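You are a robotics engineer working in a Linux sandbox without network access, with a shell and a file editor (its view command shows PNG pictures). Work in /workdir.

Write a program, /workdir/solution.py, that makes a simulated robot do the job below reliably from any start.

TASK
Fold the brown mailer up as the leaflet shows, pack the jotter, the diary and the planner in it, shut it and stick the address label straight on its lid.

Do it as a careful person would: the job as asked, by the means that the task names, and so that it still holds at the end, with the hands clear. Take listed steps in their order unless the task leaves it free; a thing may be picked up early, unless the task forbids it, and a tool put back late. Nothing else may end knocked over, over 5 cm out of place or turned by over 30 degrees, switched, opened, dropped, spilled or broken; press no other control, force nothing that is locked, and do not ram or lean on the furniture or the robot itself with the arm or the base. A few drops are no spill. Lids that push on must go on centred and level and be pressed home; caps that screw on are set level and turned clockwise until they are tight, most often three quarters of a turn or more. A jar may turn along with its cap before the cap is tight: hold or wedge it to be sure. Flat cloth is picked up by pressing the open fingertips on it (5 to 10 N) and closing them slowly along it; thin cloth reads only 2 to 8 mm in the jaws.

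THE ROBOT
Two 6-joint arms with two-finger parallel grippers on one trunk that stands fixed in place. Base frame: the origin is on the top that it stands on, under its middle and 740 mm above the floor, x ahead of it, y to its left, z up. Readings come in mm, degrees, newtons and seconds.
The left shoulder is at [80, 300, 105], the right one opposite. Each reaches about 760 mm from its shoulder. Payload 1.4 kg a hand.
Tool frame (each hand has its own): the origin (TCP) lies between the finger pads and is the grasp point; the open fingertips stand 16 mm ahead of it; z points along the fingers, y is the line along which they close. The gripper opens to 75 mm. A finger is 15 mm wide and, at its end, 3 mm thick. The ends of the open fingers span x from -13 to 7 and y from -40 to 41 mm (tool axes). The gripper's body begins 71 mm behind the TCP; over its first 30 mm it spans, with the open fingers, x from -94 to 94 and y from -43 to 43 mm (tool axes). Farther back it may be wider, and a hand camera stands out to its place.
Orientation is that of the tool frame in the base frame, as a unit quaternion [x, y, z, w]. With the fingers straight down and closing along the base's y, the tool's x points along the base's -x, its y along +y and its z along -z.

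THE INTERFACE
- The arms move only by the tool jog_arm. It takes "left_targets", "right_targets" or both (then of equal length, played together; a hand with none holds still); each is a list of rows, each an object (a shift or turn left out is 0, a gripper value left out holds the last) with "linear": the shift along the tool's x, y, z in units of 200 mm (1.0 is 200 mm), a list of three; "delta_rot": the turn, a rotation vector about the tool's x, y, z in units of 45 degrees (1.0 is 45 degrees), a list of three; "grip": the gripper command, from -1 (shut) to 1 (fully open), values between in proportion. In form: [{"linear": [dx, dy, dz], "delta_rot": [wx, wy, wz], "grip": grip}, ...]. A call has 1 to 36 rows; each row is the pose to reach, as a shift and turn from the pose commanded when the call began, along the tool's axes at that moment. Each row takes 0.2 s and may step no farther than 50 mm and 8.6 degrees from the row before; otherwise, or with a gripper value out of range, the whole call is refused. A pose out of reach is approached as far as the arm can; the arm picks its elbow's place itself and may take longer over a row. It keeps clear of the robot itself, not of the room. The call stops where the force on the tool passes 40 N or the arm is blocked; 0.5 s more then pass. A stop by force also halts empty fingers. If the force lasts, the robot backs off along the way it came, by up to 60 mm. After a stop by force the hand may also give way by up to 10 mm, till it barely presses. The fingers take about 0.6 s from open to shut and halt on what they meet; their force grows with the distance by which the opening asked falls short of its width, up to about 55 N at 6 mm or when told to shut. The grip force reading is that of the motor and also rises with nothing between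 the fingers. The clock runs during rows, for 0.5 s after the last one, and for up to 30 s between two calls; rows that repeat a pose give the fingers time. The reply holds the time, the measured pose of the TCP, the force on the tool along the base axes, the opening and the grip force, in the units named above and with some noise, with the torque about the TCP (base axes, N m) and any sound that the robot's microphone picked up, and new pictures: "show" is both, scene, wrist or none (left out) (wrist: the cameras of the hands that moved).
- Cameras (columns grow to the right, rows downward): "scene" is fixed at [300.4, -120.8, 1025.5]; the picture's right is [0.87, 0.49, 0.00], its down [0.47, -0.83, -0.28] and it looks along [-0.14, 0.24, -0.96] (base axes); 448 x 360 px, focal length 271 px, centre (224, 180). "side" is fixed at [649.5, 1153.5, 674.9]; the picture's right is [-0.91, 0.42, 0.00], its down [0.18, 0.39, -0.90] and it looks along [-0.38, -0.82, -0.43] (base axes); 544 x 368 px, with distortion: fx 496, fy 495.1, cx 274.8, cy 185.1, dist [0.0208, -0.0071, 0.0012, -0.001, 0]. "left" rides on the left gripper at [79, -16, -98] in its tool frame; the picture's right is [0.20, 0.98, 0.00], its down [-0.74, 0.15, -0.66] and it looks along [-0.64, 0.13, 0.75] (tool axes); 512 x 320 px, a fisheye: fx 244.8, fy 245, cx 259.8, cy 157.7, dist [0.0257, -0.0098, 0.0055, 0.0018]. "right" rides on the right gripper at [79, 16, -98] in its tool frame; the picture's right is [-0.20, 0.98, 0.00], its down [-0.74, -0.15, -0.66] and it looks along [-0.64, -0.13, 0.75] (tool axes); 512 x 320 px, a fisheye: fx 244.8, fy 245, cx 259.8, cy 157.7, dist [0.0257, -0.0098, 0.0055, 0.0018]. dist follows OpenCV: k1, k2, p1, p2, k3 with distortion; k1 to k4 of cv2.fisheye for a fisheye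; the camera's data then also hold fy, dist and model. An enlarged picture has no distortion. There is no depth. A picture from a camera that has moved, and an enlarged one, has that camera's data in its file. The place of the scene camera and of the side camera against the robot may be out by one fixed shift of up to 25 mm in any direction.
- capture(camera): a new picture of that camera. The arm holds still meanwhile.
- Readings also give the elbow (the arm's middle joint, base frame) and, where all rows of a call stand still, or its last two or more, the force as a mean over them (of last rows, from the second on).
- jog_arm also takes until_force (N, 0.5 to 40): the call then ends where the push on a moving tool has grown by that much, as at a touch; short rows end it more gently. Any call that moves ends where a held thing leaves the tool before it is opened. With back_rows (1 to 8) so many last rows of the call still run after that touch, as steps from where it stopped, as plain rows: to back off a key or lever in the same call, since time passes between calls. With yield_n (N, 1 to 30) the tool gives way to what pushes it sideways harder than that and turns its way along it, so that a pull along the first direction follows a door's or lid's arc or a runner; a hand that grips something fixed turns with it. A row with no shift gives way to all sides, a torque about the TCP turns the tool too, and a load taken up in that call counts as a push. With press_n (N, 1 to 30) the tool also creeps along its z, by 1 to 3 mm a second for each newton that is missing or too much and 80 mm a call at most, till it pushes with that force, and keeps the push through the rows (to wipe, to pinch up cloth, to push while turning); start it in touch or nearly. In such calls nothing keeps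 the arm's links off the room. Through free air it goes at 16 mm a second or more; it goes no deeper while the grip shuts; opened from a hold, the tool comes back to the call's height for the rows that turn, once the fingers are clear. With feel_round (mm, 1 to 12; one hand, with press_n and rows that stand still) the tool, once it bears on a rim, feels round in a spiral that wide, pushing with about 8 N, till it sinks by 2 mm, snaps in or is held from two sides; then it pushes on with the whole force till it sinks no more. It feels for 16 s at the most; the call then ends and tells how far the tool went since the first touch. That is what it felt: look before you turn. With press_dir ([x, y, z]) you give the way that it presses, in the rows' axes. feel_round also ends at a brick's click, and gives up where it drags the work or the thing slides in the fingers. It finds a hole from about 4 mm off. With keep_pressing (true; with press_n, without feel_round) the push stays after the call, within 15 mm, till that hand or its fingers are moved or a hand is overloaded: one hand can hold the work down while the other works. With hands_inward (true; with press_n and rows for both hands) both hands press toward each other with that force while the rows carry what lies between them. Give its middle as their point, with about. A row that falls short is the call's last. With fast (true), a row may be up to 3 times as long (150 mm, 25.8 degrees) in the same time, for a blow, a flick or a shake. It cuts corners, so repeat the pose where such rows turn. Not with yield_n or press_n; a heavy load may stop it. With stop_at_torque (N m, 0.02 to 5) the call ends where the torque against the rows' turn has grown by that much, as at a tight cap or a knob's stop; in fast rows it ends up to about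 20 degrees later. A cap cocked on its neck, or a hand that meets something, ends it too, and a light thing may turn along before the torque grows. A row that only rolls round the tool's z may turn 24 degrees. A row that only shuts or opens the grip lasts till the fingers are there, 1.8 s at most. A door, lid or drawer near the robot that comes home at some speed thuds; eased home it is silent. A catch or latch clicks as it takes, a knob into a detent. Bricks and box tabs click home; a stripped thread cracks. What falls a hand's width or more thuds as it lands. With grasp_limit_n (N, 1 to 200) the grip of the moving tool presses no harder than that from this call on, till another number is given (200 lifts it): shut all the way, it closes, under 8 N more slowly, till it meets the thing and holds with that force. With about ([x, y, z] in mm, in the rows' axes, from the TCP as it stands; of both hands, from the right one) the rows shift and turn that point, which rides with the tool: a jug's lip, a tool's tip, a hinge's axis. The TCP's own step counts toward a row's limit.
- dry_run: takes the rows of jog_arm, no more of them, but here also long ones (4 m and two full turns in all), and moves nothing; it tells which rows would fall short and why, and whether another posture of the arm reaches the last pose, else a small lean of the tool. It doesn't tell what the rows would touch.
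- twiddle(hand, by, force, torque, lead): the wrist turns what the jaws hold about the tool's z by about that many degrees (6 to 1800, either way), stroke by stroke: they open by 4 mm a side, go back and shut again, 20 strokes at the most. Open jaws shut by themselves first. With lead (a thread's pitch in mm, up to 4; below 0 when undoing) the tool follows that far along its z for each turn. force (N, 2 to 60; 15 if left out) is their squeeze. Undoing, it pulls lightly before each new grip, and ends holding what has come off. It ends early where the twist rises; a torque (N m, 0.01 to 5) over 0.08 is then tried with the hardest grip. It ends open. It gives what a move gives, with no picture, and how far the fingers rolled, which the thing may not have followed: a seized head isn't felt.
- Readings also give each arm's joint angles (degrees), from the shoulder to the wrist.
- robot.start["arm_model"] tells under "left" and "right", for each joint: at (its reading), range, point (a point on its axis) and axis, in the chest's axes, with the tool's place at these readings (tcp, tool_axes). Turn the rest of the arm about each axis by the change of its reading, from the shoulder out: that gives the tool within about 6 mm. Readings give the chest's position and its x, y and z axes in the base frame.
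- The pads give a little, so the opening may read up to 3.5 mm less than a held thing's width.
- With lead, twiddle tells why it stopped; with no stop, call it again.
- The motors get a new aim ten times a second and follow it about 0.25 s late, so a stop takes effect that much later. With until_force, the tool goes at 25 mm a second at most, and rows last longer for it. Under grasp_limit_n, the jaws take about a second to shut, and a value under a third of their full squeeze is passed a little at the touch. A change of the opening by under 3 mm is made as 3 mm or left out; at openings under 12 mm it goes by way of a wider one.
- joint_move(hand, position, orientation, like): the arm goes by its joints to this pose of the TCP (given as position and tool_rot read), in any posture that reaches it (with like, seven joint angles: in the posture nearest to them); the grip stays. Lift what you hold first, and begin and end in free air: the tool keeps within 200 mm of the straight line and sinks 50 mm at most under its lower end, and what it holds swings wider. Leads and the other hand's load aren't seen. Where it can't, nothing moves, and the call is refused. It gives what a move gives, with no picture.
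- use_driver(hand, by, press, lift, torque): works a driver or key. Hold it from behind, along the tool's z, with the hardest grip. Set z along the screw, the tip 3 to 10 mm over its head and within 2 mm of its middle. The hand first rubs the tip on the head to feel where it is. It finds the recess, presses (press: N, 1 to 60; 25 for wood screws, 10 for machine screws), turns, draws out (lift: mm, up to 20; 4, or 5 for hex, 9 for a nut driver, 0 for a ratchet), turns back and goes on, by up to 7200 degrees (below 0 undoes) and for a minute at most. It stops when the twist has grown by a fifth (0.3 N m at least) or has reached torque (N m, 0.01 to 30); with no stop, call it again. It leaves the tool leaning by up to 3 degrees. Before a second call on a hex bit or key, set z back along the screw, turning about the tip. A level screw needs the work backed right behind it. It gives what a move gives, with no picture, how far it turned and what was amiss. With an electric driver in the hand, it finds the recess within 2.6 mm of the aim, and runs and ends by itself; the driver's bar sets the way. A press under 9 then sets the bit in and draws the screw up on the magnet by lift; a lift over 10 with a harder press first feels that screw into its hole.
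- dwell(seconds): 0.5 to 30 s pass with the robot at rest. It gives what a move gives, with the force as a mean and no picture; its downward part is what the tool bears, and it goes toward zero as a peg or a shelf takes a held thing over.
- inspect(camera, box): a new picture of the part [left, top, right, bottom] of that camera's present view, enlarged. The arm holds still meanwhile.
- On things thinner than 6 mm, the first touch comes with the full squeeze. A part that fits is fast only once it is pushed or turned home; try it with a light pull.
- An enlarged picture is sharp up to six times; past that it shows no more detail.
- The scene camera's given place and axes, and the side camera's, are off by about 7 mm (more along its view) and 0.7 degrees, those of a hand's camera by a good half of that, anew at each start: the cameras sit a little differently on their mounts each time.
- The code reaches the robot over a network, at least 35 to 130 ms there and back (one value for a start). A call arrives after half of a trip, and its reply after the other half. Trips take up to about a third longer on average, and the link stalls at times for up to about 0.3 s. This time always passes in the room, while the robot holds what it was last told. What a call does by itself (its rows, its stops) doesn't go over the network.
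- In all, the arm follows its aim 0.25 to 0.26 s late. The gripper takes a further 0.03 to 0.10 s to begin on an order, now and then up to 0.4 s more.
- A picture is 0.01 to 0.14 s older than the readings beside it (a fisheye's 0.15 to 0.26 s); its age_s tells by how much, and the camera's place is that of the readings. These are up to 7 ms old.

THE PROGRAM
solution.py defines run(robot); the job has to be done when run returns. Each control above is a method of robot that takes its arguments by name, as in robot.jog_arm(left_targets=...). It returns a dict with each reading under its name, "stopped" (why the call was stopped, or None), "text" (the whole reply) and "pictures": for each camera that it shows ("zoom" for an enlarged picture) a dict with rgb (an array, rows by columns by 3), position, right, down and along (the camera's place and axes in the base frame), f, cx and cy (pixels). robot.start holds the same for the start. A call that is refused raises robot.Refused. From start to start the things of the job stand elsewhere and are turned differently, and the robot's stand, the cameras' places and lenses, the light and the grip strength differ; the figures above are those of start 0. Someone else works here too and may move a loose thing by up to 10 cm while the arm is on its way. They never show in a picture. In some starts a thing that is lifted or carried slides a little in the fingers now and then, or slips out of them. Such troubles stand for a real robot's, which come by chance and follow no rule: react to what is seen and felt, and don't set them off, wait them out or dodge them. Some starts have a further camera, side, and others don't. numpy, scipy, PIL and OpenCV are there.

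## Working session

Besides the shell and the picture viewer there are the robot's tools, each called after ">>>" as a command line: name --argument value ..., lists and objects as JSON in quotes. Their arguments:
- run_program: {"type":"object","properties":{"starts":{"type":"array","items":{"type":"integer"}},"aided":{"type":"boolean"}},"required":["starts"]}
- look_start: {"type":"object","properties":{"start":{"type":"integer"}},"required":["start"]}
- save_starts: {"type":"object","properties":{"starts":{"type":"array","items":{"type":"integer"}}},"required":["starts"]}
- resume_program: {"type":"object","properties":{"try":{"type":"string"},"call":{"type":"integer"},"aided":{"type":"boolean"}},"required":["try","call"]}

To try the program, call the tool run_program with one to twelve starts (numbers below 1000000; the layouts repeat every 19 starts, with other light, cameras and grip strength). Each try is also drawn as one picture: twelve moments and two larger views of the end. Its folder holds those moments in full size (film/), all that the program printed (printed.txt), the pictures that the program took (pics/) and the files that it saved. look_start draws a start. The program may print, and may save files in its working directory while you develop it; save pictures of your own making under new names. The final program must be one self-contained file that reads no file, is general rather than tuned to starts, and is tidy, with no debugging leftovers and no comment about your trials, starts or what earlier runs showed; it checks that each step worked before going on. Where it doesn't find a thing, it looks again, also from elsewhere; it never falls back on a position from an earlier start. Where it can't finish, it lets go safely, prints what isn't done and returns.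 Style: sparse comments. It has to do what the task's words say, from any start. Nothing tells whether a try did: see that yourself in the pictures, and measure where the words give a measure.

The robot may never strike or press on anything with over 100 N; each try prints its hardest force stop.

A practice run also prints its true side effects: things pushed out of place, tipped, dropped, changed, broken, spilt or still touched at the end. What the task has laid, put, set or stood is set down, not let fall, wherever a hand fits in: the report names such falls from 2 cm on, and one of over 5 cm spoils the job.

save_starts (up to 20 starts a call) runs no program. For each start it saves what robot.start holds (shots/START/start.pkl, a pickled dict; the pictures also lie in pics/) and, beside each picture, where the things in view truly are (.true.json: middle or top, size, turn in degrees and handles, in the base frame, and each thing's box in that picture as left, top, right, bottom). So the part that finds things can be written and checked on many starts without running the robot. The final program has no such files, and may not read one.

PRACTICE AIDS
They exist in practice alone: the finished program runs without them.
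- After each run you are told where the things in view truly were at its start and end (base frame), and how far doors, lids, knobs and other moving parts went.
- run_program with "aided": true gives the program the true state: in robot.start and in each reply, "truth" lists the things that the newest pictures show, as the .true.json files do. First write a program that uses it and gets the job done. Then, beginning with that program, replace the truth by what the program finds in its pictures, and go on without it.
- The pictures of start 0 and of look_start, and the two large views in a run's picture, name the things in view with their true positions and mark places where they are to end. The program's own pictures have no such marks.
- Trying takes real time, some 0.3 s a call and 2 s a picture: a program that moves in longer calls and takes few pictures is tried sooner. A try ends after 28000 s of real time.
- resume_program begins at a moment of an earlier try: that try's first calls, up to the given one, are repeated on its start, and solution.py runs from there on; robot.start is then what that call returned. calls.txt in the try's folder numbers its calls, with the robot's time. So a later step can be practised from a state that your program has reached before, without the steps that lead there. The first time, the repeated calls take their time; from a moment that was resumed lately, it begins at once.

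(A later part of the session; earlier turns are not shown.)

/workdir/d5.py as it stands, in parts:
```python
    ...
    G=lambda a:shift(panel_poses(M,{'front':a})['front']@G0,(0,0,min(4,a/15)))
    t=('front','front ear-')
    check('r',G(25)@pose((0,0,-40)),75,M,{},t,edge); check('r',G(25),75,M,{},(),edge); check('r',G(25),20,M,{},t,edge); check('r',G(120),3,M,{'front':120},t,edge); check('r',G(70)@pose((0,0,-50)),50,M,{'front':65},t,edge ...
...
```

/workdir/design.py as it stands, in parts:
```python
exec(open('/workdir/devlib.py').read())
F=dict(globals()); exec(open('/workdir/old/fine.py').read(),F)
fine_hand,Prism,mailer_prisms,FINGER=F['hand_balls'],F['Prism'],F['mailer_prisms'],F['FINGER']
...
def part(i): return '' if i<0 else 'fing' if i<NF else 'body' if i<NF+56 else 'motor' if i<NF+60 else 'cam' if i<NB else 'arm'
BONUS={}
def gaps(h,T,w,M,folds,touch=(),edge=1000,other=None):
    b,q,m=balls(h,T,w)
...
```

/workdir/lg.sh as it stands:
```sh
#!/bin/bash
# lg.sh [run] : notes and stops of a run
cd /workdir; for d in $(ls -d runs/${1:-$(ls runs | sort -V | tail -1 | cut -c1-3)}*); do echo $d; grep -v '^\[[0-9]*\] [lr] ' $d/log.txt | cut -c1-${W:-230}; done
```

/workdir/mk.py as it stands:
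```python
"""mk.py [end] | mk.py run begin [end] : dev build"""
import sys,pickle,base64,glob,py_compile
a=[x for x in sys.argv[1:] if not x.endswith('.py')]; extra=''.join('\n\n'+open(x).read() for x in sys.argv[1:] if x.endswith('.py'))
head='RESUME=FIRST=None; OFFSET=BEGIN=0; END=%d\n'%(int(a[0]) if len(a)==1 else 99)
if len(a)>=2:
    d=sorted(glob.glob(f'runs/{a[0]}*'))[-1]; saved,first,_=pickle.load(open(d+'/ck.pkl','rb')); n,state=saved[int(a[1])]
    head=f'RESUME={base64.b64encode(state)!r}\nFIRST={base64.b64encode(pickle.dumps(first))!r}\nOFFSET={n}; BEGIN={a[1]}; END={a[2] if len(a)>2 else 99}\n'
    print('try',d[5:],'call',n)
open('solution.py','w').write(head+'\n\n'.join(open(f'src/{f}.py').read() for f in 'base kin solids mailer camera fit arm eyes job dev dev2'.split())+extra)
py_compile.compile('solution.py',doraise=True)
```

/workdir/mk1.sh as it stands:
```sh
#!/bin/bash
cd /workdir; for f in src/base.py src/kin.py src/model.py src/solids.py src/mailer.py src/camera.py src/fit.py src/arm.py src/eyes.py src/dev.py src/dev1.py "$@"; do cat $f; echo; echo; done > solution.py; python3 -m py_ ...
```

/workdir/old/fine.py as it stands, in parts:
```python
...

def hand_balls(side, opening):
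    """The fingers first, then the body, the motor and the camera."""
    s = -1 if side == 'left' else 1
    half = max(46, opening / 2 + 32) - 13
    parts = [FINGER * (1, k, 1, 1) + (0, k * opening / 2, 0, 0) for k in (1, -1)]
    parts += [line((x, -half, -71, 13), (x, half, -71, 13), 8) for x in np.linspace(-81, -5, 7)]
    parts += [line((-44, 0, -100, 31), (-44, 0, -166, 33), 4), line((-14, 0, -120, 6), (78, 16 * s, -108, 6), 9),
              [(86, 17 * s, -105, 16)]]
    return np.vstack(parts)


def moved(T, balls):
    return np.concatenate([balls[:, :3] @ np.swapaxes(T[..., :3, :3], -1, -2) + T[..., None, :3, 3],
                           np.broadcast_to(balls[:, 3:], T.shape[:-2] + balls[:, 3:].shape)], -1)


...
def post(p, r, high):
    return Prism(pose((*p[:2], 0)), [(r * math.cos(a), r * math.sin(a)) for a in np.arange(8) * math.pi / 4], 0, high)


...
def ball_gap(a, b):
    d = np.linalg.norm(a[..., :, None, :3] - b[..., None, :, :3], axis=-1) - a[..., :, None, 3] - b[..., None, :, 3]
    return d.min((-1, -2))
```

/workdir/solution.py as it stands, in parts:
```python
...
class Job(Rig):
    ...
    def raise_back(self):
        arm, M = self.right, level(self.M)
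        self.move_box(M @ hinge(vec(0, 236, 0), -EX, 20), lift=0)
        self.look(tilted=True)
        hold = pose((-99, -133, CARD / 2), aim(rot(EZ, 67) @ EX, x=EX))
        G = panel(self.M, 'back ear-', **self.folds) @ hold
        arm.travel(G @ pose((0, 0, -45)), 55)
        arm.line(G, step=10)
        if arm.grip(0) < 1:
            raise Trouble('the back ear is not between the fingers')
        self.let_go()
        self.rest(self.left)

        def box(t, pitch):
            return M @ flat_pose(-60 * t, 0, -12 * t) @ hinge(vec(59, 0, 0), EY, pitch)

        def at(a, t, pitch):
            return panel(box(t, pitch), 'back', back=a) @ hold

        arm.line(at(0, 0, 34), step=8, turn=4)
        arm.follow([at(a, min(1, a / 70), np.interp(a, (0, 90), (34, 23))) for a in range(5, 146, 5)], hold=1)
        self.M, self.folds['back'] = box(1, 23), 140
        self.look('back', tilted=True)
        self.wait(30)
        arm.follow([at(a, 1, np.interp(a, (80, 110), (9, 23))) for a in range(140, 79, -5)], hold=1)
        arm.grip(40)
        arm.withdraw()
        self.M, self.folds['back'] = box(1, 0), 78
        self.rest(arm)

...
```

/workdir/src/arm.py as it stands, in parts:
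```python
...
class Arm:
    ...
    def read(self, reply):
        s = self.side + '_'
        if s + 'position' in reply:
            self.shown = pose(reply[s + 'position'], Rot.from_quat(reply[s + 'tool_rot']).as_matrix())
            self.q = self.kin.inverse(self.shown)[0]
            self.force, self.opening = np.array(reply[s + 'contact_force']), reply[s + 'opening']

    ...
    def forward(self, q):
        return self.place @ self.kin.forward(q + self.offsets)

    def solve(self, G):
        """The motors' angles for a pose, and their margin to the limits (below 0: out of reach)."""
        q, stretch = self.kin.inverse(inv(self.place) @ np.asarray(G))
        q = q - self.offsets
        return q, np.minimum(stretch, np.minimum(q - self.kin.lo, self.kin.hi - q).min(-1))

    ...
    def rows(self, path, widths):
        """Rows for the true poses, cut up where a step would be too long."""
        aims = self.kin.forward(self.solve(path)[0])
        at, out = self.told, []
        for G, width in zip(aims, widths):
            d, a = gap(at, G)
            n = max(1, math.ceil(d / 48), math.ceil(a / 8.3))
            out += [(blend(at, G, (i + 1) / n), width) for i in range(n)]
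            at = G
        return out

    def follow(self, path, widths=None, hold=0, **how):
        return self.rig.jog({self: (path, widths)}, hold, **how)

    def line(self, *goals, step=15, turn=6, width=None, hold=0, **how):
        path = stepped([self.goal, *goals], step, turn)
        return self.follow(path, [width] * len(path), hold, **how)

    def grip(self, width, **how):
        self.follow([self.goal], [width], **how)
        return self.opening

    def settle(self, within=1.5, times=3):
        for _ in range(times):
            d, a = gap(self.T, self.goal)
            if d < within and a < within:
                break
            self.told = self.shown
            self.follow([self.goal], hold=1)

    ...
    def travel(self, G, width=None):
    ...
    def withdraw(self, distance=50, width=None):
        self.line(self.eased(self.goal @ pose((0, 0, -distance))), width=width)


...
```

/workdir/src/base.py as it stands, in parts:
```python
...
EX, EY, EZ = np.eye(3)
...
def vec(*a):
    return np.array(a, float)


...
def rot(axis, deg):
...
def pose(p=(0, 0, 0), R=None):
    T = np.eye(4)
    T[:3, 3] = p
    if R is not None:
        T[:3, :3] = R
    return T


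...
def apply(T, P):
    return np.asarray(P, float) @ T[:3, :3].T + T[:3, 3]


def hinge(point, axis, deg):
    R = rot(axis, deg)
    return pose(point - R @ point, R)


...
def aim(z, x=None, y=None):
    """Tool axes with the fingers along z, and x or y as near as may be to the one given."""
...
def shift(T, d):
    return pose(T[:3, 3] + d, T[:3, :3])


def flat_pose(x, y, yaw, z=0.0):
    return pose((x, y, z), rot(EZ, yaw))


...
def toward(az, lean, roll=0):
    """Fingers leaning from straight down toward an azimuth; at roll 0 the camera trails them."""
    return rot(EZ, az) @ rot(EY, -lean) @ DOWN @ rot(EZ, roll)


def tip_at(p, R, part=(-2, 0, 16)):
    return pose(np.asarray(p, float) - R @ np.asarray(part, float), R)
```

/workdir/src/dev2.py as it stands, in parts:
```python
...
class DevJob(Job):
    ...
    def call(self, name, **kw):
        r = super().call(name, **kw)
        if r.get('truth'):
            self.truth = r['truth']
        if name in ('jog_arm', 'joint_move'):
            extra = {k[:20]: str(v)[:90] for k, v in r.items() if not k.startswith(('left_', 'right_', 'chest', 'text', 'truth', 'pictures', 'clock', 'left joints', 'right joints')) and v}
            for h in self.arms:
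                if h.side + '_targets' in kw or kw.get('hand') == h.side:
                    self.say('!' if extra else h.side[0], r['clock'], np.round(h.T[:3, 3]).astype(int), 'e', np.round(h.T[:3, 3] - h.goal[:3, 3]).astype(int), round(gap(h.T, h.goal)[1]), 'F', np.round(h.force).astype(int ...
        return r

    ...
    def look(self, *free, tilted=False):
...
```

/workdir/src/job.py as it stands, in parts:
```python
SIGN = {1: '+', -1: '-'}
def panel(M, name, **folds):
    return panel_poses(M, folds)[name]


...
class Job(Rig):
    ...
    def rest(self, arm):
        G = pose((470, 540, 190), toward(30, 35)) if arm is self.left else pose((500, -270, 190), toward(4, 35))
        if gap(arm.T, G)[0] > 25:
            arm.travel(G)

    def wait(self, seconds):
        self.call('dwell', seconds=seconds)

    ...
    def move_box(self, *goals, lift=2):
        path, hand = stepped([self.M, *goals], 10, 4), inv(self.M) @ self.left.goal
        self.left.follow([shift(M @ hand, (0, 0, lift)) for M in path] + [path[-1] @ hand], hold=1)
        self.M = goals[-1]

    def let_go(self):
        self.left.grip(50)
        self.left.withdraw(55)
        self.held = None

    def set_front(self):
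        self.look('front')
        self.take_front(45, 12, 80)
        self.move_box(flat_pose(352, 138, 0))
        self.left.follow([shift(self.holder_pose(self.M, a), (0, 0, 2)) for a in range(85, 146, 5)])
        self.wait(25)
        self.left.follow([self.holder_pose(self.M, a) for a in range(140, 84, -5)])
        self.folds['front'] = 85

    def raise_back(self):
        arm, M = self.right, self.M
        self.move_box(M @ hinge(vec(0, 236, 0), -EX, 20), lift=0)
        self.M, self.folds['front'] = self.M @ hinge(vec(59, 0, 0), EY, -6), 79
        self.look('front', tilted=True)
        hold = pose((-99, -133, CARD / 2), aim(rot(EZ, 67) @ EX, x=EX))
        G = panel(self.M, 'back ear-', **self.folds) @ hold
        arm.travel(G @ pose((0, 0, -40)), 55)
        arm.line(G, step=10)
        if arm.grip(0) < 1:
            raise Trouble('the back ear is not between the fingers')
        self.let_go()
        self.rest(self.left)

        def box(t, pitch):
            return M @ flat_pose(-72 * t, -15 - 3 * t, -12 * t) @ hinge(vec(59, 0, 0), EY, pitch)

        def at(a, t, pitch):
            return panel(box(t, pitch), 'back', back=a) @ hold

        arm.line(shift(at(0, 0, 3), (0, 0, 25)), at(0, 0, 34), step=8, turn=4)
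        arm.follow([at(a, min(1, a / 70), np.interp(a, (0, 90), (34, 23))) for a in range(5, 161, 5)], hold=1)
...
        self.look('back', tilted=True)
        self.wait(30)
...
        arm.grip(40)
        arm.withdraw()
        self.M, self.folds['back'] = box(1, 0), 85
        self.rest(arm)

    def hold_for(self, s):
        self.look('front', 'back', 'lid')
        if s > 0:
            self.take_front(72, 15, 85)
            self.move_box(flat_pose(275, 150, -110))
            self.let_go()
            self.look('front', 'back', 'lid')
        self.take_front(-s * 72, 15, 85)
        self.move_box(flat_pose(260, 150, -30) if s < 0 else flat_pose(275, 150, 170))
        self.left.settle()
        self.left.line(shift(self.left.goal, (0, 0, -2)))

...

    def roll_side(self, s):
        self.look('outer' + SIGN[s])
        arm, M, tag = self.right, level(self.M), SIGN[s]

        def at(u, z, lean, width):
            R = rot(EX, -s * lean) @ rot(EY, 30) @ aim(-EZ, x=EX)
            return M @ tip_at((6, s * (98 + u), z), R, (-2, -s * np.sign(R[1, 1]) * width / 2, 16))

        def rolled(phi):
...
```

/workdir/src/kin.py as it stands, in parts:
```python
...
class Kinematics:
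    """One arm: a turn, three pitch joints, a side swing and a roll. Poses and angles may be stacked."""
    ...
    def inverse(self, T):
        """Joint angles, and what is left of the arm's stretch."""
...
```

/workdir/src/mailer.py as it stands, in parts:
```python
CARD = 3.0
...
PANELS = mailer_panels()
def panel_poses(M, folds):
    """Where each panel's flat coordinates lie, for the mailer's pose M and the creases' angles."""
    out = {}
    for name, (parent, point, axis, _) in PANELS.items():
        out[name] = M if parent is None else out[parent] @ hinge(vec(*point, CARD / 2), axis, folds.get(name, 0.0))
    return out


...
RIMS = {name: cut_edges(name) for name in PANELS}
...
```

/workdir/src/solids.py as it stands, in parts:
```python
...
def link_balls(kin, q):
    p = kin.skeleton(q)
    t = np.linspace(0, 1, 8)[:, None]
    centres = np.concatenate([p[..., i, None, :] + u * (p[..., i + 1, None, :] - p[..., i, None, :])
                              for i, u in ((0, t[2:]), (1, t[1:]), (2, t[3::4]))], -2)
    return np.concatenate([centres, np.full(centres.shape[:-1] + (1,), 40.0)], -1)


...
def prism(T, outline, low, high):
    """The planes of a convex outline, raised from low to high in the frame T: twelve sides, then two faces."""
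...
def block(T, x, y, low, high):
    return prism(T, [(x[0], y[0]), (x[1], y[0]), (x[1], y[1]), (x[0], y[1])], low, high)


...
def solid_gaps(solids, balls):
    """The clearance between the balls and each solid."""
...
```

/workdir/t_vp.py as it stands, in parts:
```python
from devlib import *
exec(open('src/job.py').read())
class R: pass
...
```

```bash
cd /workdir && cat > dz.py <<'E'
"""fast design search with the fine hand model"""
from devlib import *
import itertools
_F=dict(globals()); exec(open('/workdir/old/fine.py').read(),_F)
fine_hand=_F['hand_balls']; NF=2*len(_F['FINGER']); NB=len(fine_hand('left',0))
KIN={s[0]:Kinematics(ARM_MODEL[s],vec(0,0,105)) for s in ('left','right')}; SIDE={'l':'left','r':'right'}
_FH={}
def fh(h,w):
    k=(h,round(w))
    if k not in _FH: _FH[k]=fine_hand(SIDE[h],k[1])
    return _FH[k]
def ik(h,T):
    K=KIN[h]; q,s=K.inverse(T); return q,np.minimum(s,np.minimum(q-K.lo,K.hi-q).min(-1))
def balls(h,T,w):
    q,m=ik(h,T); return np.concatenate([moved(T,fh(h,w)),link_balls(KIN[h],q)],-2),m
def world(M,folds,edge=398):
    I=np.eye(4)
    S={n:prism(T,PANELS[n][3],0,CARD) for n,T in panel_poses(M,folds).items()}
    S.update(table=block(I,(-900,edge),(-900,900),-40,0),pole=post((0,0),42,1500),rear=block(I,(-400,-75),(-900,900),0,400),
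             tall=block(I,(100,240),(-900,-420),0,210),feeder=block(I,(-100,edge),(395,900),0,78),low=block(I,(150,edge),(-900,-260),0,35))
    return S
COLS=np.array([(60,y,z,60) for y in (-300,300) for z in (20,60,100)],float)
def score(h,T,w,S,touch=(),other=None):
    """T stacked. margin, least gap, index of the nearest thing, names"""
    b,m=balls(h,T,w); names=list(S); A=np.array(list(S.values())); t=np.array([n in touch for n in names])
    g=np.concatenate([np.minimum(solid_gaps(A,b[i:i+200,NF:]),solid_gaps(A,b[i:i+200,:NF])+1000*t) for i in range(0,len(b),200)])
    extra=[ball_gap(b[:,:NB:3],COLS)]; names.append('col')
    if other is not None:
        o=other; extra.append(ball_gap(b[:,::4],o)-18); names.append('other')
    g=np.c_[(g,*extra)]
    return m,g.min(1),np.array(names)[g.argmin(1)]
def coarse(h,T,w):
    q,m=ik(h,T); return np.vstack([moved(T,hand_balls(SIDE[h],w)),link_balls(KIN[h],q)]),m
def holder(M,y,a=85,lean=15):
    return panel(M,'front',front=a)@pose((104,y,1.5),aim(rot(EZ,180+np.sign(y)*lean)@EX,x=np.sign(y)*EY))
def search(h,configs,steps,top=6,mmin=6,gw=1.0):
    """steps: list of (fn(config)->T, width or fn, S, touch, other). prunes as it goes"""
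    configs=list(configs); alive=np.arange(len(configs)); Ts=[np.array([st[0](c) for c in configs]) for st in steps]
    m=np.min([ik(h,T)[1] for T in Ts],0); alive=alive[m>=mmin]; g=np.full(len(configs),99.); what=np.full(len(configs),'',object)
    for k,(st,T) in enumerate(zip(steps,Ts)):
        ws=np.array([st[1](configs[i]) if callable(st[1]) else st[1] for i in alive]).round()
        for w in set(ws):
            ix=alive[ws==w]; _,gg,nn=score(h,T[ix],w,*st[2:])
            for i,a,n in zip(ix,gg,nn):
                if a<g[i]: g[i],what[i]=a,f'{n}@{k}'
        alive=alive[g[alive]>-8]
    v=np.minimum(g*gw,m)
    return [(round(v[i]),configs[i],round(m[i]),round(g[i]),what[i]) for i in sorted(alive,key=lambda i:-v[i])[:top]]
def card_gap(M,folds,others=None):
    P=panel_poses(M,folds); p=np.vstack([apply(P[n],RIMS[n][0][::3]) for n in P]); p=p[p[:,2]>8]; p=np.c_[p,np.full(len(p),1.5)]
    g=solid_gaps([post((0,0),35,1500),post((0,0),58,25),post((70,300),58,150),post((70,-300),58,150)],p).min()
    return round(float(g if others is None else min(g,ball_gap(p,others))))
def state(s,**kw):
    f={'front':85,'back':85}
    if s>0: f.update({'front ear-':90,'back ear-':90,'outer-':90,'top-':90,'inner-':90})
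    f.update({k.replace('_',' ')+('' if k in('front','back','lid','tuck') else SIGN[s]):v for k,v in kw.items()}); return f
E
cat > /tmp/a.py <<'E'
from dz import *
import time
for s,poses in ((-1,((265,145,-12),(280,145,5),(280,145,20))),(1,((275,170,150),(275,170,175),(275,170,195)))):
  for P in poses:
    M=flat_pose(*P); t=time.time(); name='back ear'+SIGN[s]; o,ml=coarse('l',holder(M,-s*72),3)
    steps=[]
    for a,back,lid,out in ((-25,85,0,0),(-25,76,-12,0),(40,100,0,0),(100,95,0,0),(155,88,0,0),(155,78,-12,0),(-25,80,-5,45)):
        f=state(s,back=back,lid=lid,front_ear=85,back_ear=max(a,0)); E=panel_poses(M,{**f,name:a})[name]
        def T(c,E=E,a=a,out=out):
            az0,az1,lean,roll,h=c
            return tip_at(apply(E,(-59-h,s*134,-4)),M[:3,:3]@toward(-s*np.interp(a,(0,155),(az0,az1)),lean,-s*roll))@pose((0,0,-out))
        steps.append((T,0,world(M,f),(name,),o))
    r=search('r',itertools.product((60,80,100),(90,105,120),(45,60,72,82),(-135,-110,-90,-60,-30,0,30,60,90,110,135),(32,44)),steps,3)
    print(s,P,'holder',round(ml),'card',card_gap(M,state(s,back=78,lid=-12),o[-15:]),round(time.time()-t)); [print('   ',x) for x in r]
E
python3 - < /tmp/a.py
```

```text
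-1 (265, 145, -12) holder 25 card 15 0
    (7, (100, 90, 60, 90, 44), 14, 7, 'front ear-@4')
    (7, (100, 105, 60, 60, 44), 17, 7, 'front ear-@3')
    (4, (100, 120, 60, 60, 44), 17, 4, 'front ear-@3')
-1 (280, 145, 5) holder 29 card 36 1
    (9, (80, 105, 60, 60, 44), 20, 9, 'front ear-@3')
    (8, (80, 105, 72, 60, 44), 8, 9, 'front@4')
    (8, (60, 105, 60, 60, 44), 10, 8, 'wing-@3')
-1 (280, 145, 20) holder 34 card 22 1
    (9, (80, 105, 60, 60, 44), 28, 9, 'front ear-@3')
    (9, (60, 105, 72, 60, 44), 10, 9, 'front@4')
    (9, (80, 105, 72, 60, 44), 16, 9, 'front@4')
1 (275, 170, 150) holder 6 card 107 1
    (10, (80, 90, 45, 90, 44), 16, 10, 'wing+@4')
    (9, (60, 120, 72, -90, 32), 12, 9, 'inner+@3')
    (9, (80, 120, 72, -90, 32), 9, 9, 'inner+@2')
1 (275, 170, 175) holder 31 card 93 1
    (9, (60, 120, 72, -90, 32), 16, 9, 'inner+@3')
    (9, (80, 120, 72, -90, 32), 21, 9, 'inner+@2')
    (9, (100, 120, 72, -90, 32), 21, 9, 'inner+@2')
1 (275, 170, 195) holder 30 card 75 1
    (9, (100, 120, 72, -90, 32), 22, 9, 'inner+@2')
    (9, (80, 120, 72, -90, 32), 9, 9, 'inner+@2')
    (7, (80, 120, 60, -110, 32), 11, 7, 'wing+@4')
```

```bash
cd /workdir && python3 - <<'E'
s=open('dz.py').read()
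s=s.replace("    g=np.c_[(g,*extra)]\n","    g=np.c_[(g,*extra)]+[BONUS.get(n.strip('+-'),0) for n in names]\n").replace("def score(","BONUS={}\ndef score(")
open('dz.py','w').write(s)
E
cat > /tmp/a.py <<'E'
from dz import *
BONUS.update({'wing':-10,'front ear':4,'inner':2,'top':2,'outer':2,'back':6,'front':3})
for s,poses in ((-1,((280,145,5),(280,145,18))),(1,((275,170,165),(275,170,180),(275,170,195)))):
 for fe in (0,85):
  for P in poses:
    M=flat_pose(*P); name='back ear'+SIGN[s]; o,ml=coarse('l',holder(M,-s*72),3)
    steps=[]
    for a,back,lid,out in ((-25,85,0,0),(-25,76,-12,0),(40,100,0,0),(100,95,0,0),(155,88,0,0),(155,78,-12,0),(-25,80,-5,45)):
        f=state(s,back=back,lid=lid,front_ear=fe,back_ear=max(a,0)); E=panel_poses(M,{**f,name:a})[name]
        def T(c,E=E,a=a,out=out):
            az0,az1,lean0,lean1,roll,h=c; k=max(a,0)/155
            return tip_at(apply(E,(-59-h,s*134,-4)),M[:3,:3]@toward(-s*(az0+k*(az1-az0)),lean0+k*(lean1-lean0),-s*roll))@pose((0,0,-out))
        steps.append((T,0,world(M,f),(name,),o))
    r=search('r',itertools.product((80,100),(95,110,125),(60,70,80),(50,60,70,80),(-110,-90,-70,-50,30,50,70,90,110),(30,40)),steps,2,8)
    print(s,fe,P,*r)
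E
python3 - < /tmp/a.py
```

```text
-1 0 (280, 145, 5) (14, (80, 125, 60, 50, 70, 40), 19, 14, 'front@4') (12, (100, 125, 70, 50, 50, 40), 22, 12, 'wing-@4')
-1 0 (280, 145, 18) (10, (80, 125, 70, 50, 50, 30), 11, 10, 'table@1') (9, (80, 125, 70, 50, 50, 40), 9, 12, 'wing-@4')
-1 85 (280, 145, 5) (9, (80, 125, 70, 50, 50, 40), 10, 9, 'front ear-@3') (8, (80, 125, 60, 50, 50, 40), 20, 8, 'wing-@0')
-1 85 (280, 145, 18) (9, (80, 125, 70, 50, 50, 40), 9, 9, 'front ear-@3') (8, (80, 125, 60, 50, 50, 40), 9, 8, 'wing-@0')
1 0 (275, 170, 165) (14, (80, 125, 60, 50, 70, 40), 16, 14, 'front@4') (13, (80, 125, 70, 50, 70, 40), 17, 13, 'front ear+@3')
1 0 (275, 170, 180) (12, (100, 125, 60, 50, 70, 40), 22, 12, 'front@3') (10, (80, 125, 60, 80, -90, 40), 10, 11, 'wing+@4')
1 0 (275, 170, 195) (11, (100, 125, 60, 80, -90, 40), 18, 11, 'wing+@4') (11, (100, 125, 70, 80, -90, 40), 18, 11, 'wing+@4')
1 85 (275, 170, 165) (8, (80, 125, 60, 50, 50, 40), 26, 8, 'wing+@0') (8, (80, 125, 60, 80, -90, 40), 8, 11, 'wing+@4')
1 85 (275, 170, 180) (10, (80, 125, 60, 80, -90, 40), 10, 11, 'wing+@4') (10, (80, 125, 70, 80, -90, 40), 10, 11, 'wing+@4')
1 85 (275, 170, 195) (11, (100, 125, 60, 80, -90, 40), 18, 11, 'wing+@4') (11, (100, 125, 70, 80, -90, 40), 18, 11, 'wing+@4')
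```

```bash
cd /workdir && cat > /tmp/a.py <<'E'
from dz import *
BONUS.update({'wing':-10,'back ear':4,'inner':2,'top':2,'outer':2,'front':6})
for s,P in ((-1,(280,145,5)),(1,(275,160,168))):
    M=flat_pose(*P); name='front ear'+SIGN[s]; o,ml=coarse('l',holder(M,-s*72),3)
    steps=[]
    for a,out in ((-25,0),(40,0),(100,0),(155,0),(-25,45)):
        f=state(s,back=88,back_ear=88,front_ear=max(a,0)); E=panel_poses(M,{**f,name:a})[name]
        def T(c,E=E,a=a,out=out):
            az0,az1,lean0,lean1,roll,h=c; k=max(a,0)/155
            return tip_at(apply(E,(59+h,s*134,-4)),M[:3,:3]@toward(-s*(az0+k*(az1-az0)),lean0+k*(lean1-lean0),-s*roll))@pose((0,0,-out))
        steps.append((T,0,world(M,f),(name,),o))
    r=search('r',itertools.product((70,85,100),(55,70,85),(35,50,60),(35,50,60),(-90,-70,-45,-20,0,20,45,70,90),(36,)),steps,4,8)
    print(s,P,round(ml),*r,sep='\n  ')
    BONUS.clear(); BONUS.update({'wing':-5})
    steps=[]
    Mt=M@hinge(vec(0,-s*(236 if s<0 else 100),0),s*EX,11); ot=coarse('l',holder(Mt,-s*72),3)[0]
    for u,z,k,MM,outer in ((170,60,0,Mt,0),(160,36,0,Mt,0),(100,34,0,Mt,0),(97,41,0,M,20),(74,74,.4,M,42),(-9,104,1,M,90)):
        f=state(s,back=88,back_ear=88,front_ear=88,outer=outer)
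        def T(c,u=u,z=z,k=k):
            az,lean,pitch,cam,x=c
            return M @ tip_at((x, s * (98 + u), z), rot(EZ,-s*az)@rot(EX, -s * (lean-10*k)) @ rot(EY, pitch) @ aim(-EZ, x=cam*EX))
        steps.append((T,0,world(MM,f),('inner'+SIGN[s],),ot if MM is Mt else o))
    print(*search('r',itertools.product((-15,0,15),(58,),(-15,0,15,30),(1,-1),(6,)),steps,3,8),sep='\n')
    BONUS.update({'wing':-10,'back ear':4,'inner':2,'top':2,'outer':2,'front':6})
E
python3 - < /tmp/a.py
```

```text
-1
  (280, 145, 5)
  29
  (20, (100, 70, 35, 50, 0, 36), 30, 20, 'wing-@2')
  (20, (100, 70, 50, 50, 0, 36), 39, 20, 'wing-@2')
  (19, (70, 85, 35, 50, 0, 36), 53, 19, 'front@3')
  (19, (70, 85, 50, 50, 0, 36), 50, 19, 'front@3')
(19, (15, 58, -15, -1, 6), 29, 19, 'inner-@2')
(19, (-15, 58, 15, -1, 6), 29, 19, 'inner-@2')
(19, (0, 58, 0, -1, 6), 30, 19, 'inner-@2')
1
  (275, 160, 168)
  31
  (20, (100, 70, 35, 50, 0, 36), 46, 20, 'wing+@2')
  (20, (100, 70, 50, 50, 0, 36), 30, 20, 'wing+@2')
  (19, (70, 85, 35, 50, 0, 36), 49, 19, 'front@3')
  (19, (70, 85, 50, 50, 0, 36), 36, 19, 'front@3')
```

```bash
cd /workdir && python3 - <<'E'
s=open('src/arm.py').read()
s=s.replace("aims = self.kin.forward(self.solve(path)[0])","aims = self.kin.forward(np.clip(self.solve(path)[0], self.kin.lo + 2.5, self.kin.hi - 2.5))")
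open('src/arm.py','w').write(s)
s=open('src/job.py').read()
s=s.replace("flat_pose(-72 * t, -15 - 3 * t, -12 * t)","flat_pose(-72 * t, -6 - 12 * t, -12 * t)")
s=s.replace("arm.line(shift(at(0, 0, 3), (0, 0, 25)), at(0, 0, 34), step=8, turn=4)","arm.line(at(0, 0, 34), step=8, turn=4)")
s=s.replace("""        self.let_go()
        self.rest(self.left)

        def box""","""        self.let_go()
        self.left.travel(pose((220, 720, 230), toward(70, 35)))

        def box""")
a=s.index("        self.move_box(flat_pose(260, 150, -30) if s < 0")
b=s.index("    def roll_side(self, s):")
s=s[:a]+'''        self.move_box(flat_pose(275, 145, 5) if s < 0 else flat_pose(275, 160, 168))
        self.bear_down()

    def bear_down(self):
        self.left.settle()
        self.left.line(shift(self.left.goal, (0, 0, -2)))

    def fold_ear(self, s, end):
        arm, name = self.right, f'{end} ear{SIGN[s]}'
        self.look('back', 'lid')
        x, first, last = (-99, vec(80, 60, 70), vec(125, 50, 70)) if end == 'back' else (95, vec(95, 45, 0), vec(70, 50, 0))

        def at(a):
            az, lean, roll = first + (last - first) * max(a, 0) / 155
            p = apply(panel(self.M, name, **{**self.folds, name: a}), (x, s * 134, -4))
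            return tip_at(p, self.M[:3, :3] @ toward(-s * az, lean, -s * roll))

        arm.travel(at(-25) @ pose((0, 0, -50)), 0)
        arm.line(at(-25), step=10)
        arm.follow([at(a) for a in range(-15, 156, 10)], hold=15)
        arm.follow([at(a) for a in range(140, 44, -15)])
        arm.withdraw(70)
        self.folds[name] = 88
        self.look(name)

    def raise_flap(self, s):
        """The left hand tips the box so that the right fingers get under the side flap and lift it."""
        arm, M = self.right, flat_pose(275, 145, 5) if s < 0 else flat_pose(275, 160, 182)

        def at(u, z, lean):
            return M @ tip_at((0, s * (98 + u), z), rot(EX, -s * lean) @ aim(-EZ, x=s * EX))

        self.move_box(M, M @ hinge(vec(0, -s * (236 if s < 0 else 100), 0), s * EX, 11 if s < 0 else 14))
        self.look(tilted=True)
        arm.travel(at(170, 60, 58), 0)
        arm.line(at(165, 36, 58), at(100, 34, 58), step=10)
        self.move_box(M, lift=0)
        arc = [at(105 * math.cos(a), 105 * math.sin(a), 60 - 6 * a) for a in np.radians(range(23, 96, 6))]
        arm.follow(arc, hold=15)
        arm.follow(arc[:1:-2] + [at(125, 80, 58)])
        self.folds['outer' + SIGN[s]] = 50
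        self.look('outer' + SIGN[s])
        if s < 0:
            self.rest(arm)
        self.move_box(flat_pose(265, 155, -30) if s < 0 else flat_pose(275, 150, 170))
        self.bear_down()

'''+s[b:]
open('src/job.py','w').write(s)
E
python3 mk.py 034 5 11
```

```text
try 034_start1 call 123
```

>>> resume_program --try "034_start1" --call 123 --aided true

```text
start 1: the program ran to its end; ended at 470 s after 58 calls; force stops 2, the hardest at 54 N; side effects: order front is still touched; order flap is still touched; picture: runs/037_start1/film.png
truly, at the start (base frame, mm): brown mailer middle [240.0, 153.0, 2.0], turned 84.0 degrees; jotter middle [303.0, -129.0, 8.0], turned 105.0 degrees; brown mailer inside top [236.0, 154.0, 3.0], turned 84.0 degrees; diary middle [193.0, -196.0, 8.0], turned 93.0 degrees; planner middle [83.0, -112.0, 8.0], turned 106.0 degrees; address label middle [217.0, 475.0, 75.0], turned 107.0 degrees; brown mailer right front ear middle [341.0, 265.0, 2.0], turned to -0.0 degrees (shut 90.0, open 0.0); spare roller middle [258.0, -350.0, 17.0], turned 90.0 degrees; brown mailer right wall top middle [256.0, 319.0, 2.0], turned to 0.0 degrees (shut 90.0, open 0.0); brown mailer right outer wall middle [253.0, 284.0, 2.0], turned to -0.0 degrees (shut 90.0, open 0.0); brown mailer right inner wall middle [259.0, 354.0, 2.0], turned to 0.0 degrees (shut 90.0, open 0.0); brown mailer front wall middle [331.0, 144.0, 2.0], turned to 0.0 degrees (shut 90.0, open 0.0); brown mailer right back ear middle [162.0, 283.0, 2.0], turned to 0.0 degrees (shut 90.0, open 0.0); nylon spacer middle [198.0, -500.0, 122.0], turned 90.0 degrees; rubber roller middle [198.0, -500.0, 145.0], turned 90.0 degrees; worn roller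 middle [198.0, -500.0, 99.0], turned 90.0 degrees
truly, at the end (base frame, mm): brown mailer middle [267.0, 117.0, 2.0], turned 74.0 degrees; jotter middle [336.0, -486.0, 8.0], turned 90.0 degrees; brown mailer inside top [264.0, 118.0, 4.0], turned 74.0 degrees; diary middle [338.0, -403.0, 8.0], turned 90.0 degrees; planner middle [338.0, -316.0, 8.0], turned 89.0 degrees; address label middle [217.0, 475.0, 75.0], turned 107.0 degrees; brown mailer right front ear middle [364.0, 215.0, 33.0], turned to -0.7 degrees (shut 90.0, open 0.0); brown mailer front wall middle [331.0, 99.0, 33.0], turned to 77.8 degrees (shut 90.0, open 0.0); brown mailer right outer wall middle [304.0, 243.0, 3.0], turned to 0.7 degrees (shut 90.0, open 0.0); brown mailer right wall top middle [313.0, 278.0, 4.0], turned to 1.2 degrees (shut 90.0, open 0.0); brown mailer right inner wall middle [323.0, 311.0, 6.0], turned to 1.2 degrees (shut 90.0, open 0.0); brown mailer right back ear middle [230.0, 254.0, 30.0], turned to 0.3 degrees (shut 90.0, open 0.0); brown mailer back wall middle [196.0, 138.0, 31.0], turned to 61.9 degrees (shut 90.0, open 0.0); brown mailer left front ear middle [279.0, 12.0, 38.0], turned to 83.7 degrees (shut 90.0, open 0.0); brown mailer right lid wing middle [179.0, 258.0, 107.0], turned to -0.3 degrees (shut 90.0, open 0.0); brown mailer left outer wall middle [234.0, 1.0, 26.0], turned to 47.1 degrees (shut 90.0, open 0.0)
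truly, parts that move: brown mailer right front ear turns from 90 (shut) to 0 (open) degrees: -0 at the start, -1.1 to -0 on the way, -0.7 at the end; brown mailer right wall top turns from 90 (shut) to 0 (open) degrees: 0 at the start, 0 to 4.3 on the way, 1.2 at the end; brown mailer right outer wall turns from 90 (shut) to 0 (open) degrees: -0 at the start, -0 to 2.2 on the way, 0.7 at the end; brown mailer right inner wall turns from 90 (shut) to 0 (open) degrees: 0 at the start, 0 to 3.7 on the way, 1.2 at the end; brown mailer front wall turns from 90 (shut) to 0 (open) degrees: 0 at the start, 0 to 85.8 on the way, 77.8 at the end; brown mailer right back ear turns from 90 (shut) to 0 (open) degrees: 0 at the start, 0 to 0.4 on the way, 0.3 at the end; brown mailer back wall turns from 90 (shut) to 0 (open) degrees: -0.4 at the start, -1.1 to 140.6 on the way, 61.9 at the end; brown mailer left front ear turns from 90 (shut) to 0 (open) degrees: -1.1 at the start, -1.1 to 148.9 on the way, 83.7 at the end
EXC
```

```bash
cd /workdir && ./lg.sh | sed 's/was.*is //'; tail -12 runs/037*/log.txt | grep '\] [lr] '
```

```text
runs/037_start1
[123] #### stage 5 raise_back
[125] # look 126 (353,149,70) 0 t-19,-7 i+=3 t+=4 o+=2 f=78
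[137] ! 346.6 [242, -8, 55] e [-1, 0, 10] 9 F [4, -2, 14] o 6.2 {'stopped': 'stopped in row 35 (right hand): the force on the tool passed its limit at 54 N (the readin', 'stops so far': '1, the hardest at 54 N', 'stopped in row 35
[138] # look 139 (281,122,33) -9 t3,26 f=79 b=140 o-=2 be-=-4 w-=-2 l=-9
[140] ! 378.5 [246, -4, 63] e [46, -5, 10] 75 F [0, -1, 16] o 3.1 {'stopped': 'stopped in row 4 (right hand): the force on the tool passed its limit at 43 N (the reading', 'stops so far': '2, the hardest at 54 N', 'stopped in row 
[141] ! 379.4 [242, -7, 45] e [-3, -3, -18] 13 F [1, -1, 6] o 39.6 {'stops so far': '2, the hardest at 54 N'}
[142] ! 380.8 [251, -56, 48] e [-5, -3, -16] 14 F [-1, 1, -2] o 40.1 {'stops so far': '2, the hardest at 54 N'}
[143] ! 387.6 [501, -270, 189] e [1, 0, -1] 1 F [-1, 0, -2] o 40.1 {'stops so far': '2, the hardest at 54 N'}
[143] #### stage 6 hold_for[-1]
[144] # look 145 (313,107,0) 8 t-0,0 
[145] ! 388.6 [220, 719, 228] e [0, -1, -2] 0 F [0, -1, 1] o 60.5 {'stops so far': '2, the hardest at 54 N'}
[146] ! 396.0 [374, 203, 99] e [0, 1, 0] 0 F [2, 0, 1] o 60.5 {'stops so far': '2, the hardest at 54 N'}
[147] ! 397.8 [370, 187, 47] e [-1, 0, 1] 0 F [2, 1, 1] o 60.5 {'stops so far': '2, the hardest at 54 N'}
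[148] ! 398.9 [367, 187, 47] e [-4, -1, 1] 1 F [1, 1, 2] o 2.2 {'stops so far': '2, the hardest at 54 N'}
[149] ! 401.1 [331, 223, 47] e [0, 0, 1] 0 F [2, 0, 4] o 2.2 {'stops so far': '2, the hardest at 54 N'}
[150] ! 401.8 [331, 222, 47] e [0, 0, 3] 0 F [2, -1, 5] o 2.2 {'stops so far': '2, the hardest at 54 N'}
[150] #### stage 7 fold_ear[-1, 'back']
[151] # look 152 (273,144,0) 6 t-0,0 f=84 b=73 l=-8
[152] ! 402.9 [501, -270, 188] e [1, 0, -2] 0 F [3, 0, 2] o 0.0 {'stops so far': '2, the hardest at 54 N'}
[153] ! 410.0 [190, -50, 67] e [1, 0, 1] 1 F [2, 0, -1] o 0.0 {'stops so far': '2, the hardest at 54 N'}
[154] ! 411.8 [192, -5, 43] e [-1, 2, 1] 0 F [-2, -8, 6] o 0.0 {'stops so far': '2, the hardest at 54 N'}
[155] ! 419.0 [239, 67, 56] e [2, 0, 0] 0 F [1, 0, 1] o 0.0 {'stops so far': '2, the hardest at 54 N'}
[156] ! 420.9 [241, 3, 56] e [0, 1, 0] 0 F [3, 3, -1] o 0.0 {'stops so far': '2, the hardest at 54 N'}
[157] ! 422.5 [250, -55, 93] e [-2, 1, -2] 0 F [1, 2, -2] o 0.0 {'stops so far': '2, the hardest at 54 N'}
[158] # look 159 (274,145,0) 5 t0,-1 f=85 be-=77
[158] #### stage 8 fold_ear[-1, 'front']
[159] # look 160 (274,145,0) 5 t0,-1 f=85 be-=77
[160] ! 426.6 [378, -23, 82] e [2, 0, 0] 0 F [-5, -2, 0] o 0.0 {'stops so far': '2, the hardest at 54 N'}
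[161] ! 428.1 [372, 13, 50] e [2, 0, 3] 0 F [-1, -1, 0] o 0.0 {'stops so far': '2, the hardest at 54 N'}
[162] ! 435.3 [315, 71, 49] e [-1, -3, 1] 1 F [0, -2, 0] o 0.0 {'stops so far': '2, the hardest at 54 N'}
[163] ! 437.2 [322, 11, 52] e [2, 0, 2] 1 F [-2, -1, 1] o 0.0 {'stops so far': '2, the hardest at 54 N'}
[164] ! 438.8 [324, -40, 100] e [2, -1, 2] 0 F [-1, 0, -2] o 0.0 {'stops so far': '2, the hardest at 54 N'}
[165] # look 166 (273,146,0) 5 t-0,-0 fe-=84 f=85 be-=77
[165] #### stage 9 raise_flap[-1]
[166] ! 441.1 [334, 232, 75] e [2, -1, 0] 1 F [0, -2, 1] o 2.2 {'stops so far': '2, the hardest at 54 N'}
[167] # look 168 (280,143,35) 7 t-11,-7 t+=4 o+=2 fe-=84 f=78 be-=77
[168] ! 445.9 [297, -135, 70] e [-1, 1, 1] 1 F [0, 0, 1] o 0.0 {'stops so far': '2, the hardest at 54 N'}
[169] ! 448.5 [291, -66, 42] e [0, 0, -1] 1 F [0, -1, 0] o 0.0 {'stops so far': '2, the hardest at 54 N'}
[170] ! 450.2 [339, 223, 47] e [1, -2, 1] 1 F [-1, 1, 2] o 2.2 {'stops so far': '2, the hardest at 54 N'}
[171] ! 456.4 [280, 44, 113] e [-2, 0, -2] 0 F [0, -1, 1] o 0.0 {'stops so far': '2, the hardest at 54 N'}
[172] ! 458.4 [294, -92, 88] e [0, -2, -1] 0 F [-2, 0, -2] o 0.0 {'stops so far': '2, the hardest at 54 N'}
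[173] # look 174 (274,148,1) 4 t-1,-0 fe-=84 f=78 o-=47
[174] ! 462.8 [501, -267, 189] e [1, 3, -1] 0 F [-1, 0, -1] o 0.0 {'stops so far': '2, the hardest at 54 N'}
[175] ! 463.8 [501, -270, 191] e [1, 0, 1] 0 F [-1, 1, -1] o 0.0 {'stops so far': '2, the hardest at 54 N'}
[176] ! 466.6 [354, 178, 47] e [-7, -6, 2] 10 F [-1, -6, 2] o 3.6 {'stops so far': '2, the hardest at 54 N'}
[177] ! 467.7 [355, 177, 47] e [-6, -7, 2] 4 F [-3, -5, 4] o 6.7 {'stops so far': '2, the hardest at 54 N'}
[178] ! 468.7 [356, 177, 47] e [-5, -6, 2] 3 F [1, -7, 6] o 7.7 {'stops so far': '2, the hardest at 54 N'}
[179] ! 469.6 [357, 178, 46] e [-4, -6, 1] 2 F [0, -9, 7] o 8.2 {'stops so far': '2, the hardest at 54 N'}
[180] ! 470.4 [358, 178, 45] e [-4, -5, 2] 3 F [-6, -7, 10] o 8.2 {'stops so far': '2, the hardest at 54 N'}
[180] #### stage 10 roll_side[-1]
[181] # look 182 (266,125,1) -15 t0,0 fe-=84 f=78 b=62 o-=47
[181] # Traceback (most recent call last):
  File "solution.py", line 1287, in run
    step(*args)
    ~~~~^^^^^^^
  File "solution.py", line 1087, in roll_side
    arm.travel(arc[0], 0)
    ~~~~~~~~~~^^^^^^^^^^^
  File "solution.py", line 631, in travel
    raise Trouble(f'out of reach for the {self.side} arm')
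<run_path>.Trouble: out of reach for the right arm
```

```bash
cd /workdir
python3 - <<'E'
s=open('src/job.py').read()
a=s.index("        def at(a, t, pitch):")
b=s.index("        arm.grip(40)\n        arm.withdraw()\n        self.M, self.folds['back'] = box(1, 0)")
s=s[:a]+'''        def at(a, t, pitch):
            return panel(box(t, pitch), 'back ear-', **{'back': a, 'back ear-': min(0, 0.7 * (122 - a))}) @ hold

        arm.line(at(0, 0, 34), step=8, turn=4)
        arm.follow([at(a, min(1, a / 70), np.interp(a, (0, 90), (34, 23))) for a in range(5, 163, 4)], hold=1)
        self.M, self.folds['back'] = box(1, 23), 152
        self.look('back', tilted=True)
        self.wait(30)
        arm.follow([at(a, 1, np.interp(a, (90, 120), (6, 23))) for a in range(155, 89, -5)], hold=1)
'''+s[b:]
s=s.replace("hold = pose((-99, -133, CARD / 2)","hold = pose((-103, -133, CARD / 2)")
s=s.replace("for a in range(85, 146, 5)])","for a in range(85, 156, 5)])").replace("range(140, 84, -5)","range(150, 89, -5)").replace("""        self.folds['front'] = 85

    def raise_back""","""        self.folds['front'] = 90

    def raise_back""").replace("EY, -6), 79","EY, -6), 84")
open('src/job.py','w').write(s)
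s=open('src/dev2.py').read()
s=s.replace("('left_', 'right_', 'chest',","('left_', 'right_', 'stops so', 'stopped in', 'chest',")
open('src/dev2.py','w').write(s)
E
python3 - <<'E'
from dz import *
M=flat_pose(352,138,0); hold = pose((-103, -133, CARD / 2), aim(rot(EZ, 67) @ EX, x=EX))
for a in (120,140,150,162):
    f={'back':a,'back ear-':min(0,.7*(122-a)),'front':85}; B=M@flat_pose(-72,-18,-12)@hinge(vec(59,0,0),EY,23)
    T=panel(B,'back ear-',**f)@hold; print(a,T[:3,3],ik('r',T),score('r',T[None],3,world(B,f),('back ear-','wing-')))
for a in (140,150,155,160):
    T=holder(M,45,a,12); print(a,ik('l',T),score('l',T[None],3,world(M,{'front':a}),('front',)))
E
python3 mk.py 034 4 8
```

```text
120 [238.8  -7.2  74. ] (array([ 31.4,   5.8, 147.9, -33.7,  28. ,  28.2]), np.float64(25.995519145252388)) (array([26.]), array([10.9]), array(['wing-'], dtype='<U10'))
140 [243.4  -7.2  68.3] (array([ 30.3,   9.4, 143.6, -23.5,  28.8,  42.8]), np.float64(26.8050001953497)) (array([26.8]), array([11.9]), array(['wing-'], dtype='<U10'))
150 [246.   -6.5  65.5] (array([ 29.9,  11.9, 138.9, -12.9,  28.5,  46.8]), np.float64(26.46685240673589)) (array([26.5]), array([13.]), array(['wing-'], dtype='<U10'))
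162 [249.7  -5.   61.4] (array([ 29.5,  17.1, 131.1,   2.8,  26.9,  48.5]), np.float64(24.941085500998973)) (array([24.9]), array([0.3]), array(['front ear-'], dtype='<U10'))
140 (array([ 34.2,  -6.8, 155.5, -18.3, 104.4, -68.1]), np.float64(19.477354272548894)) (array([19.5]), array([14.4]), array(['base'], dtype='<U10'))
150 (array([ 37.6,   0.1, 164.6, -43.2, 110.6, -71. ]), np.float64(10.376590034923794)) (array([10.4]), array([9.7]), array(['base'], dtype='<U10'))
155 (array([ 39.1,   7.8, 168.1, -59.2, 113.4, -73.1]), np.float64(6.868681490354049)) (array([6.9]), array([4.4]), array(['back'], dtype='<U10'))
160 (array([ 40.5,  19. , 170.5, -77.6, 116. , -75.7]), np.float64(4.544294499112539)) (array([4.5]), array([-6.]), array(['back'], dtype='<U10'))
try 034_start1 call 114
```

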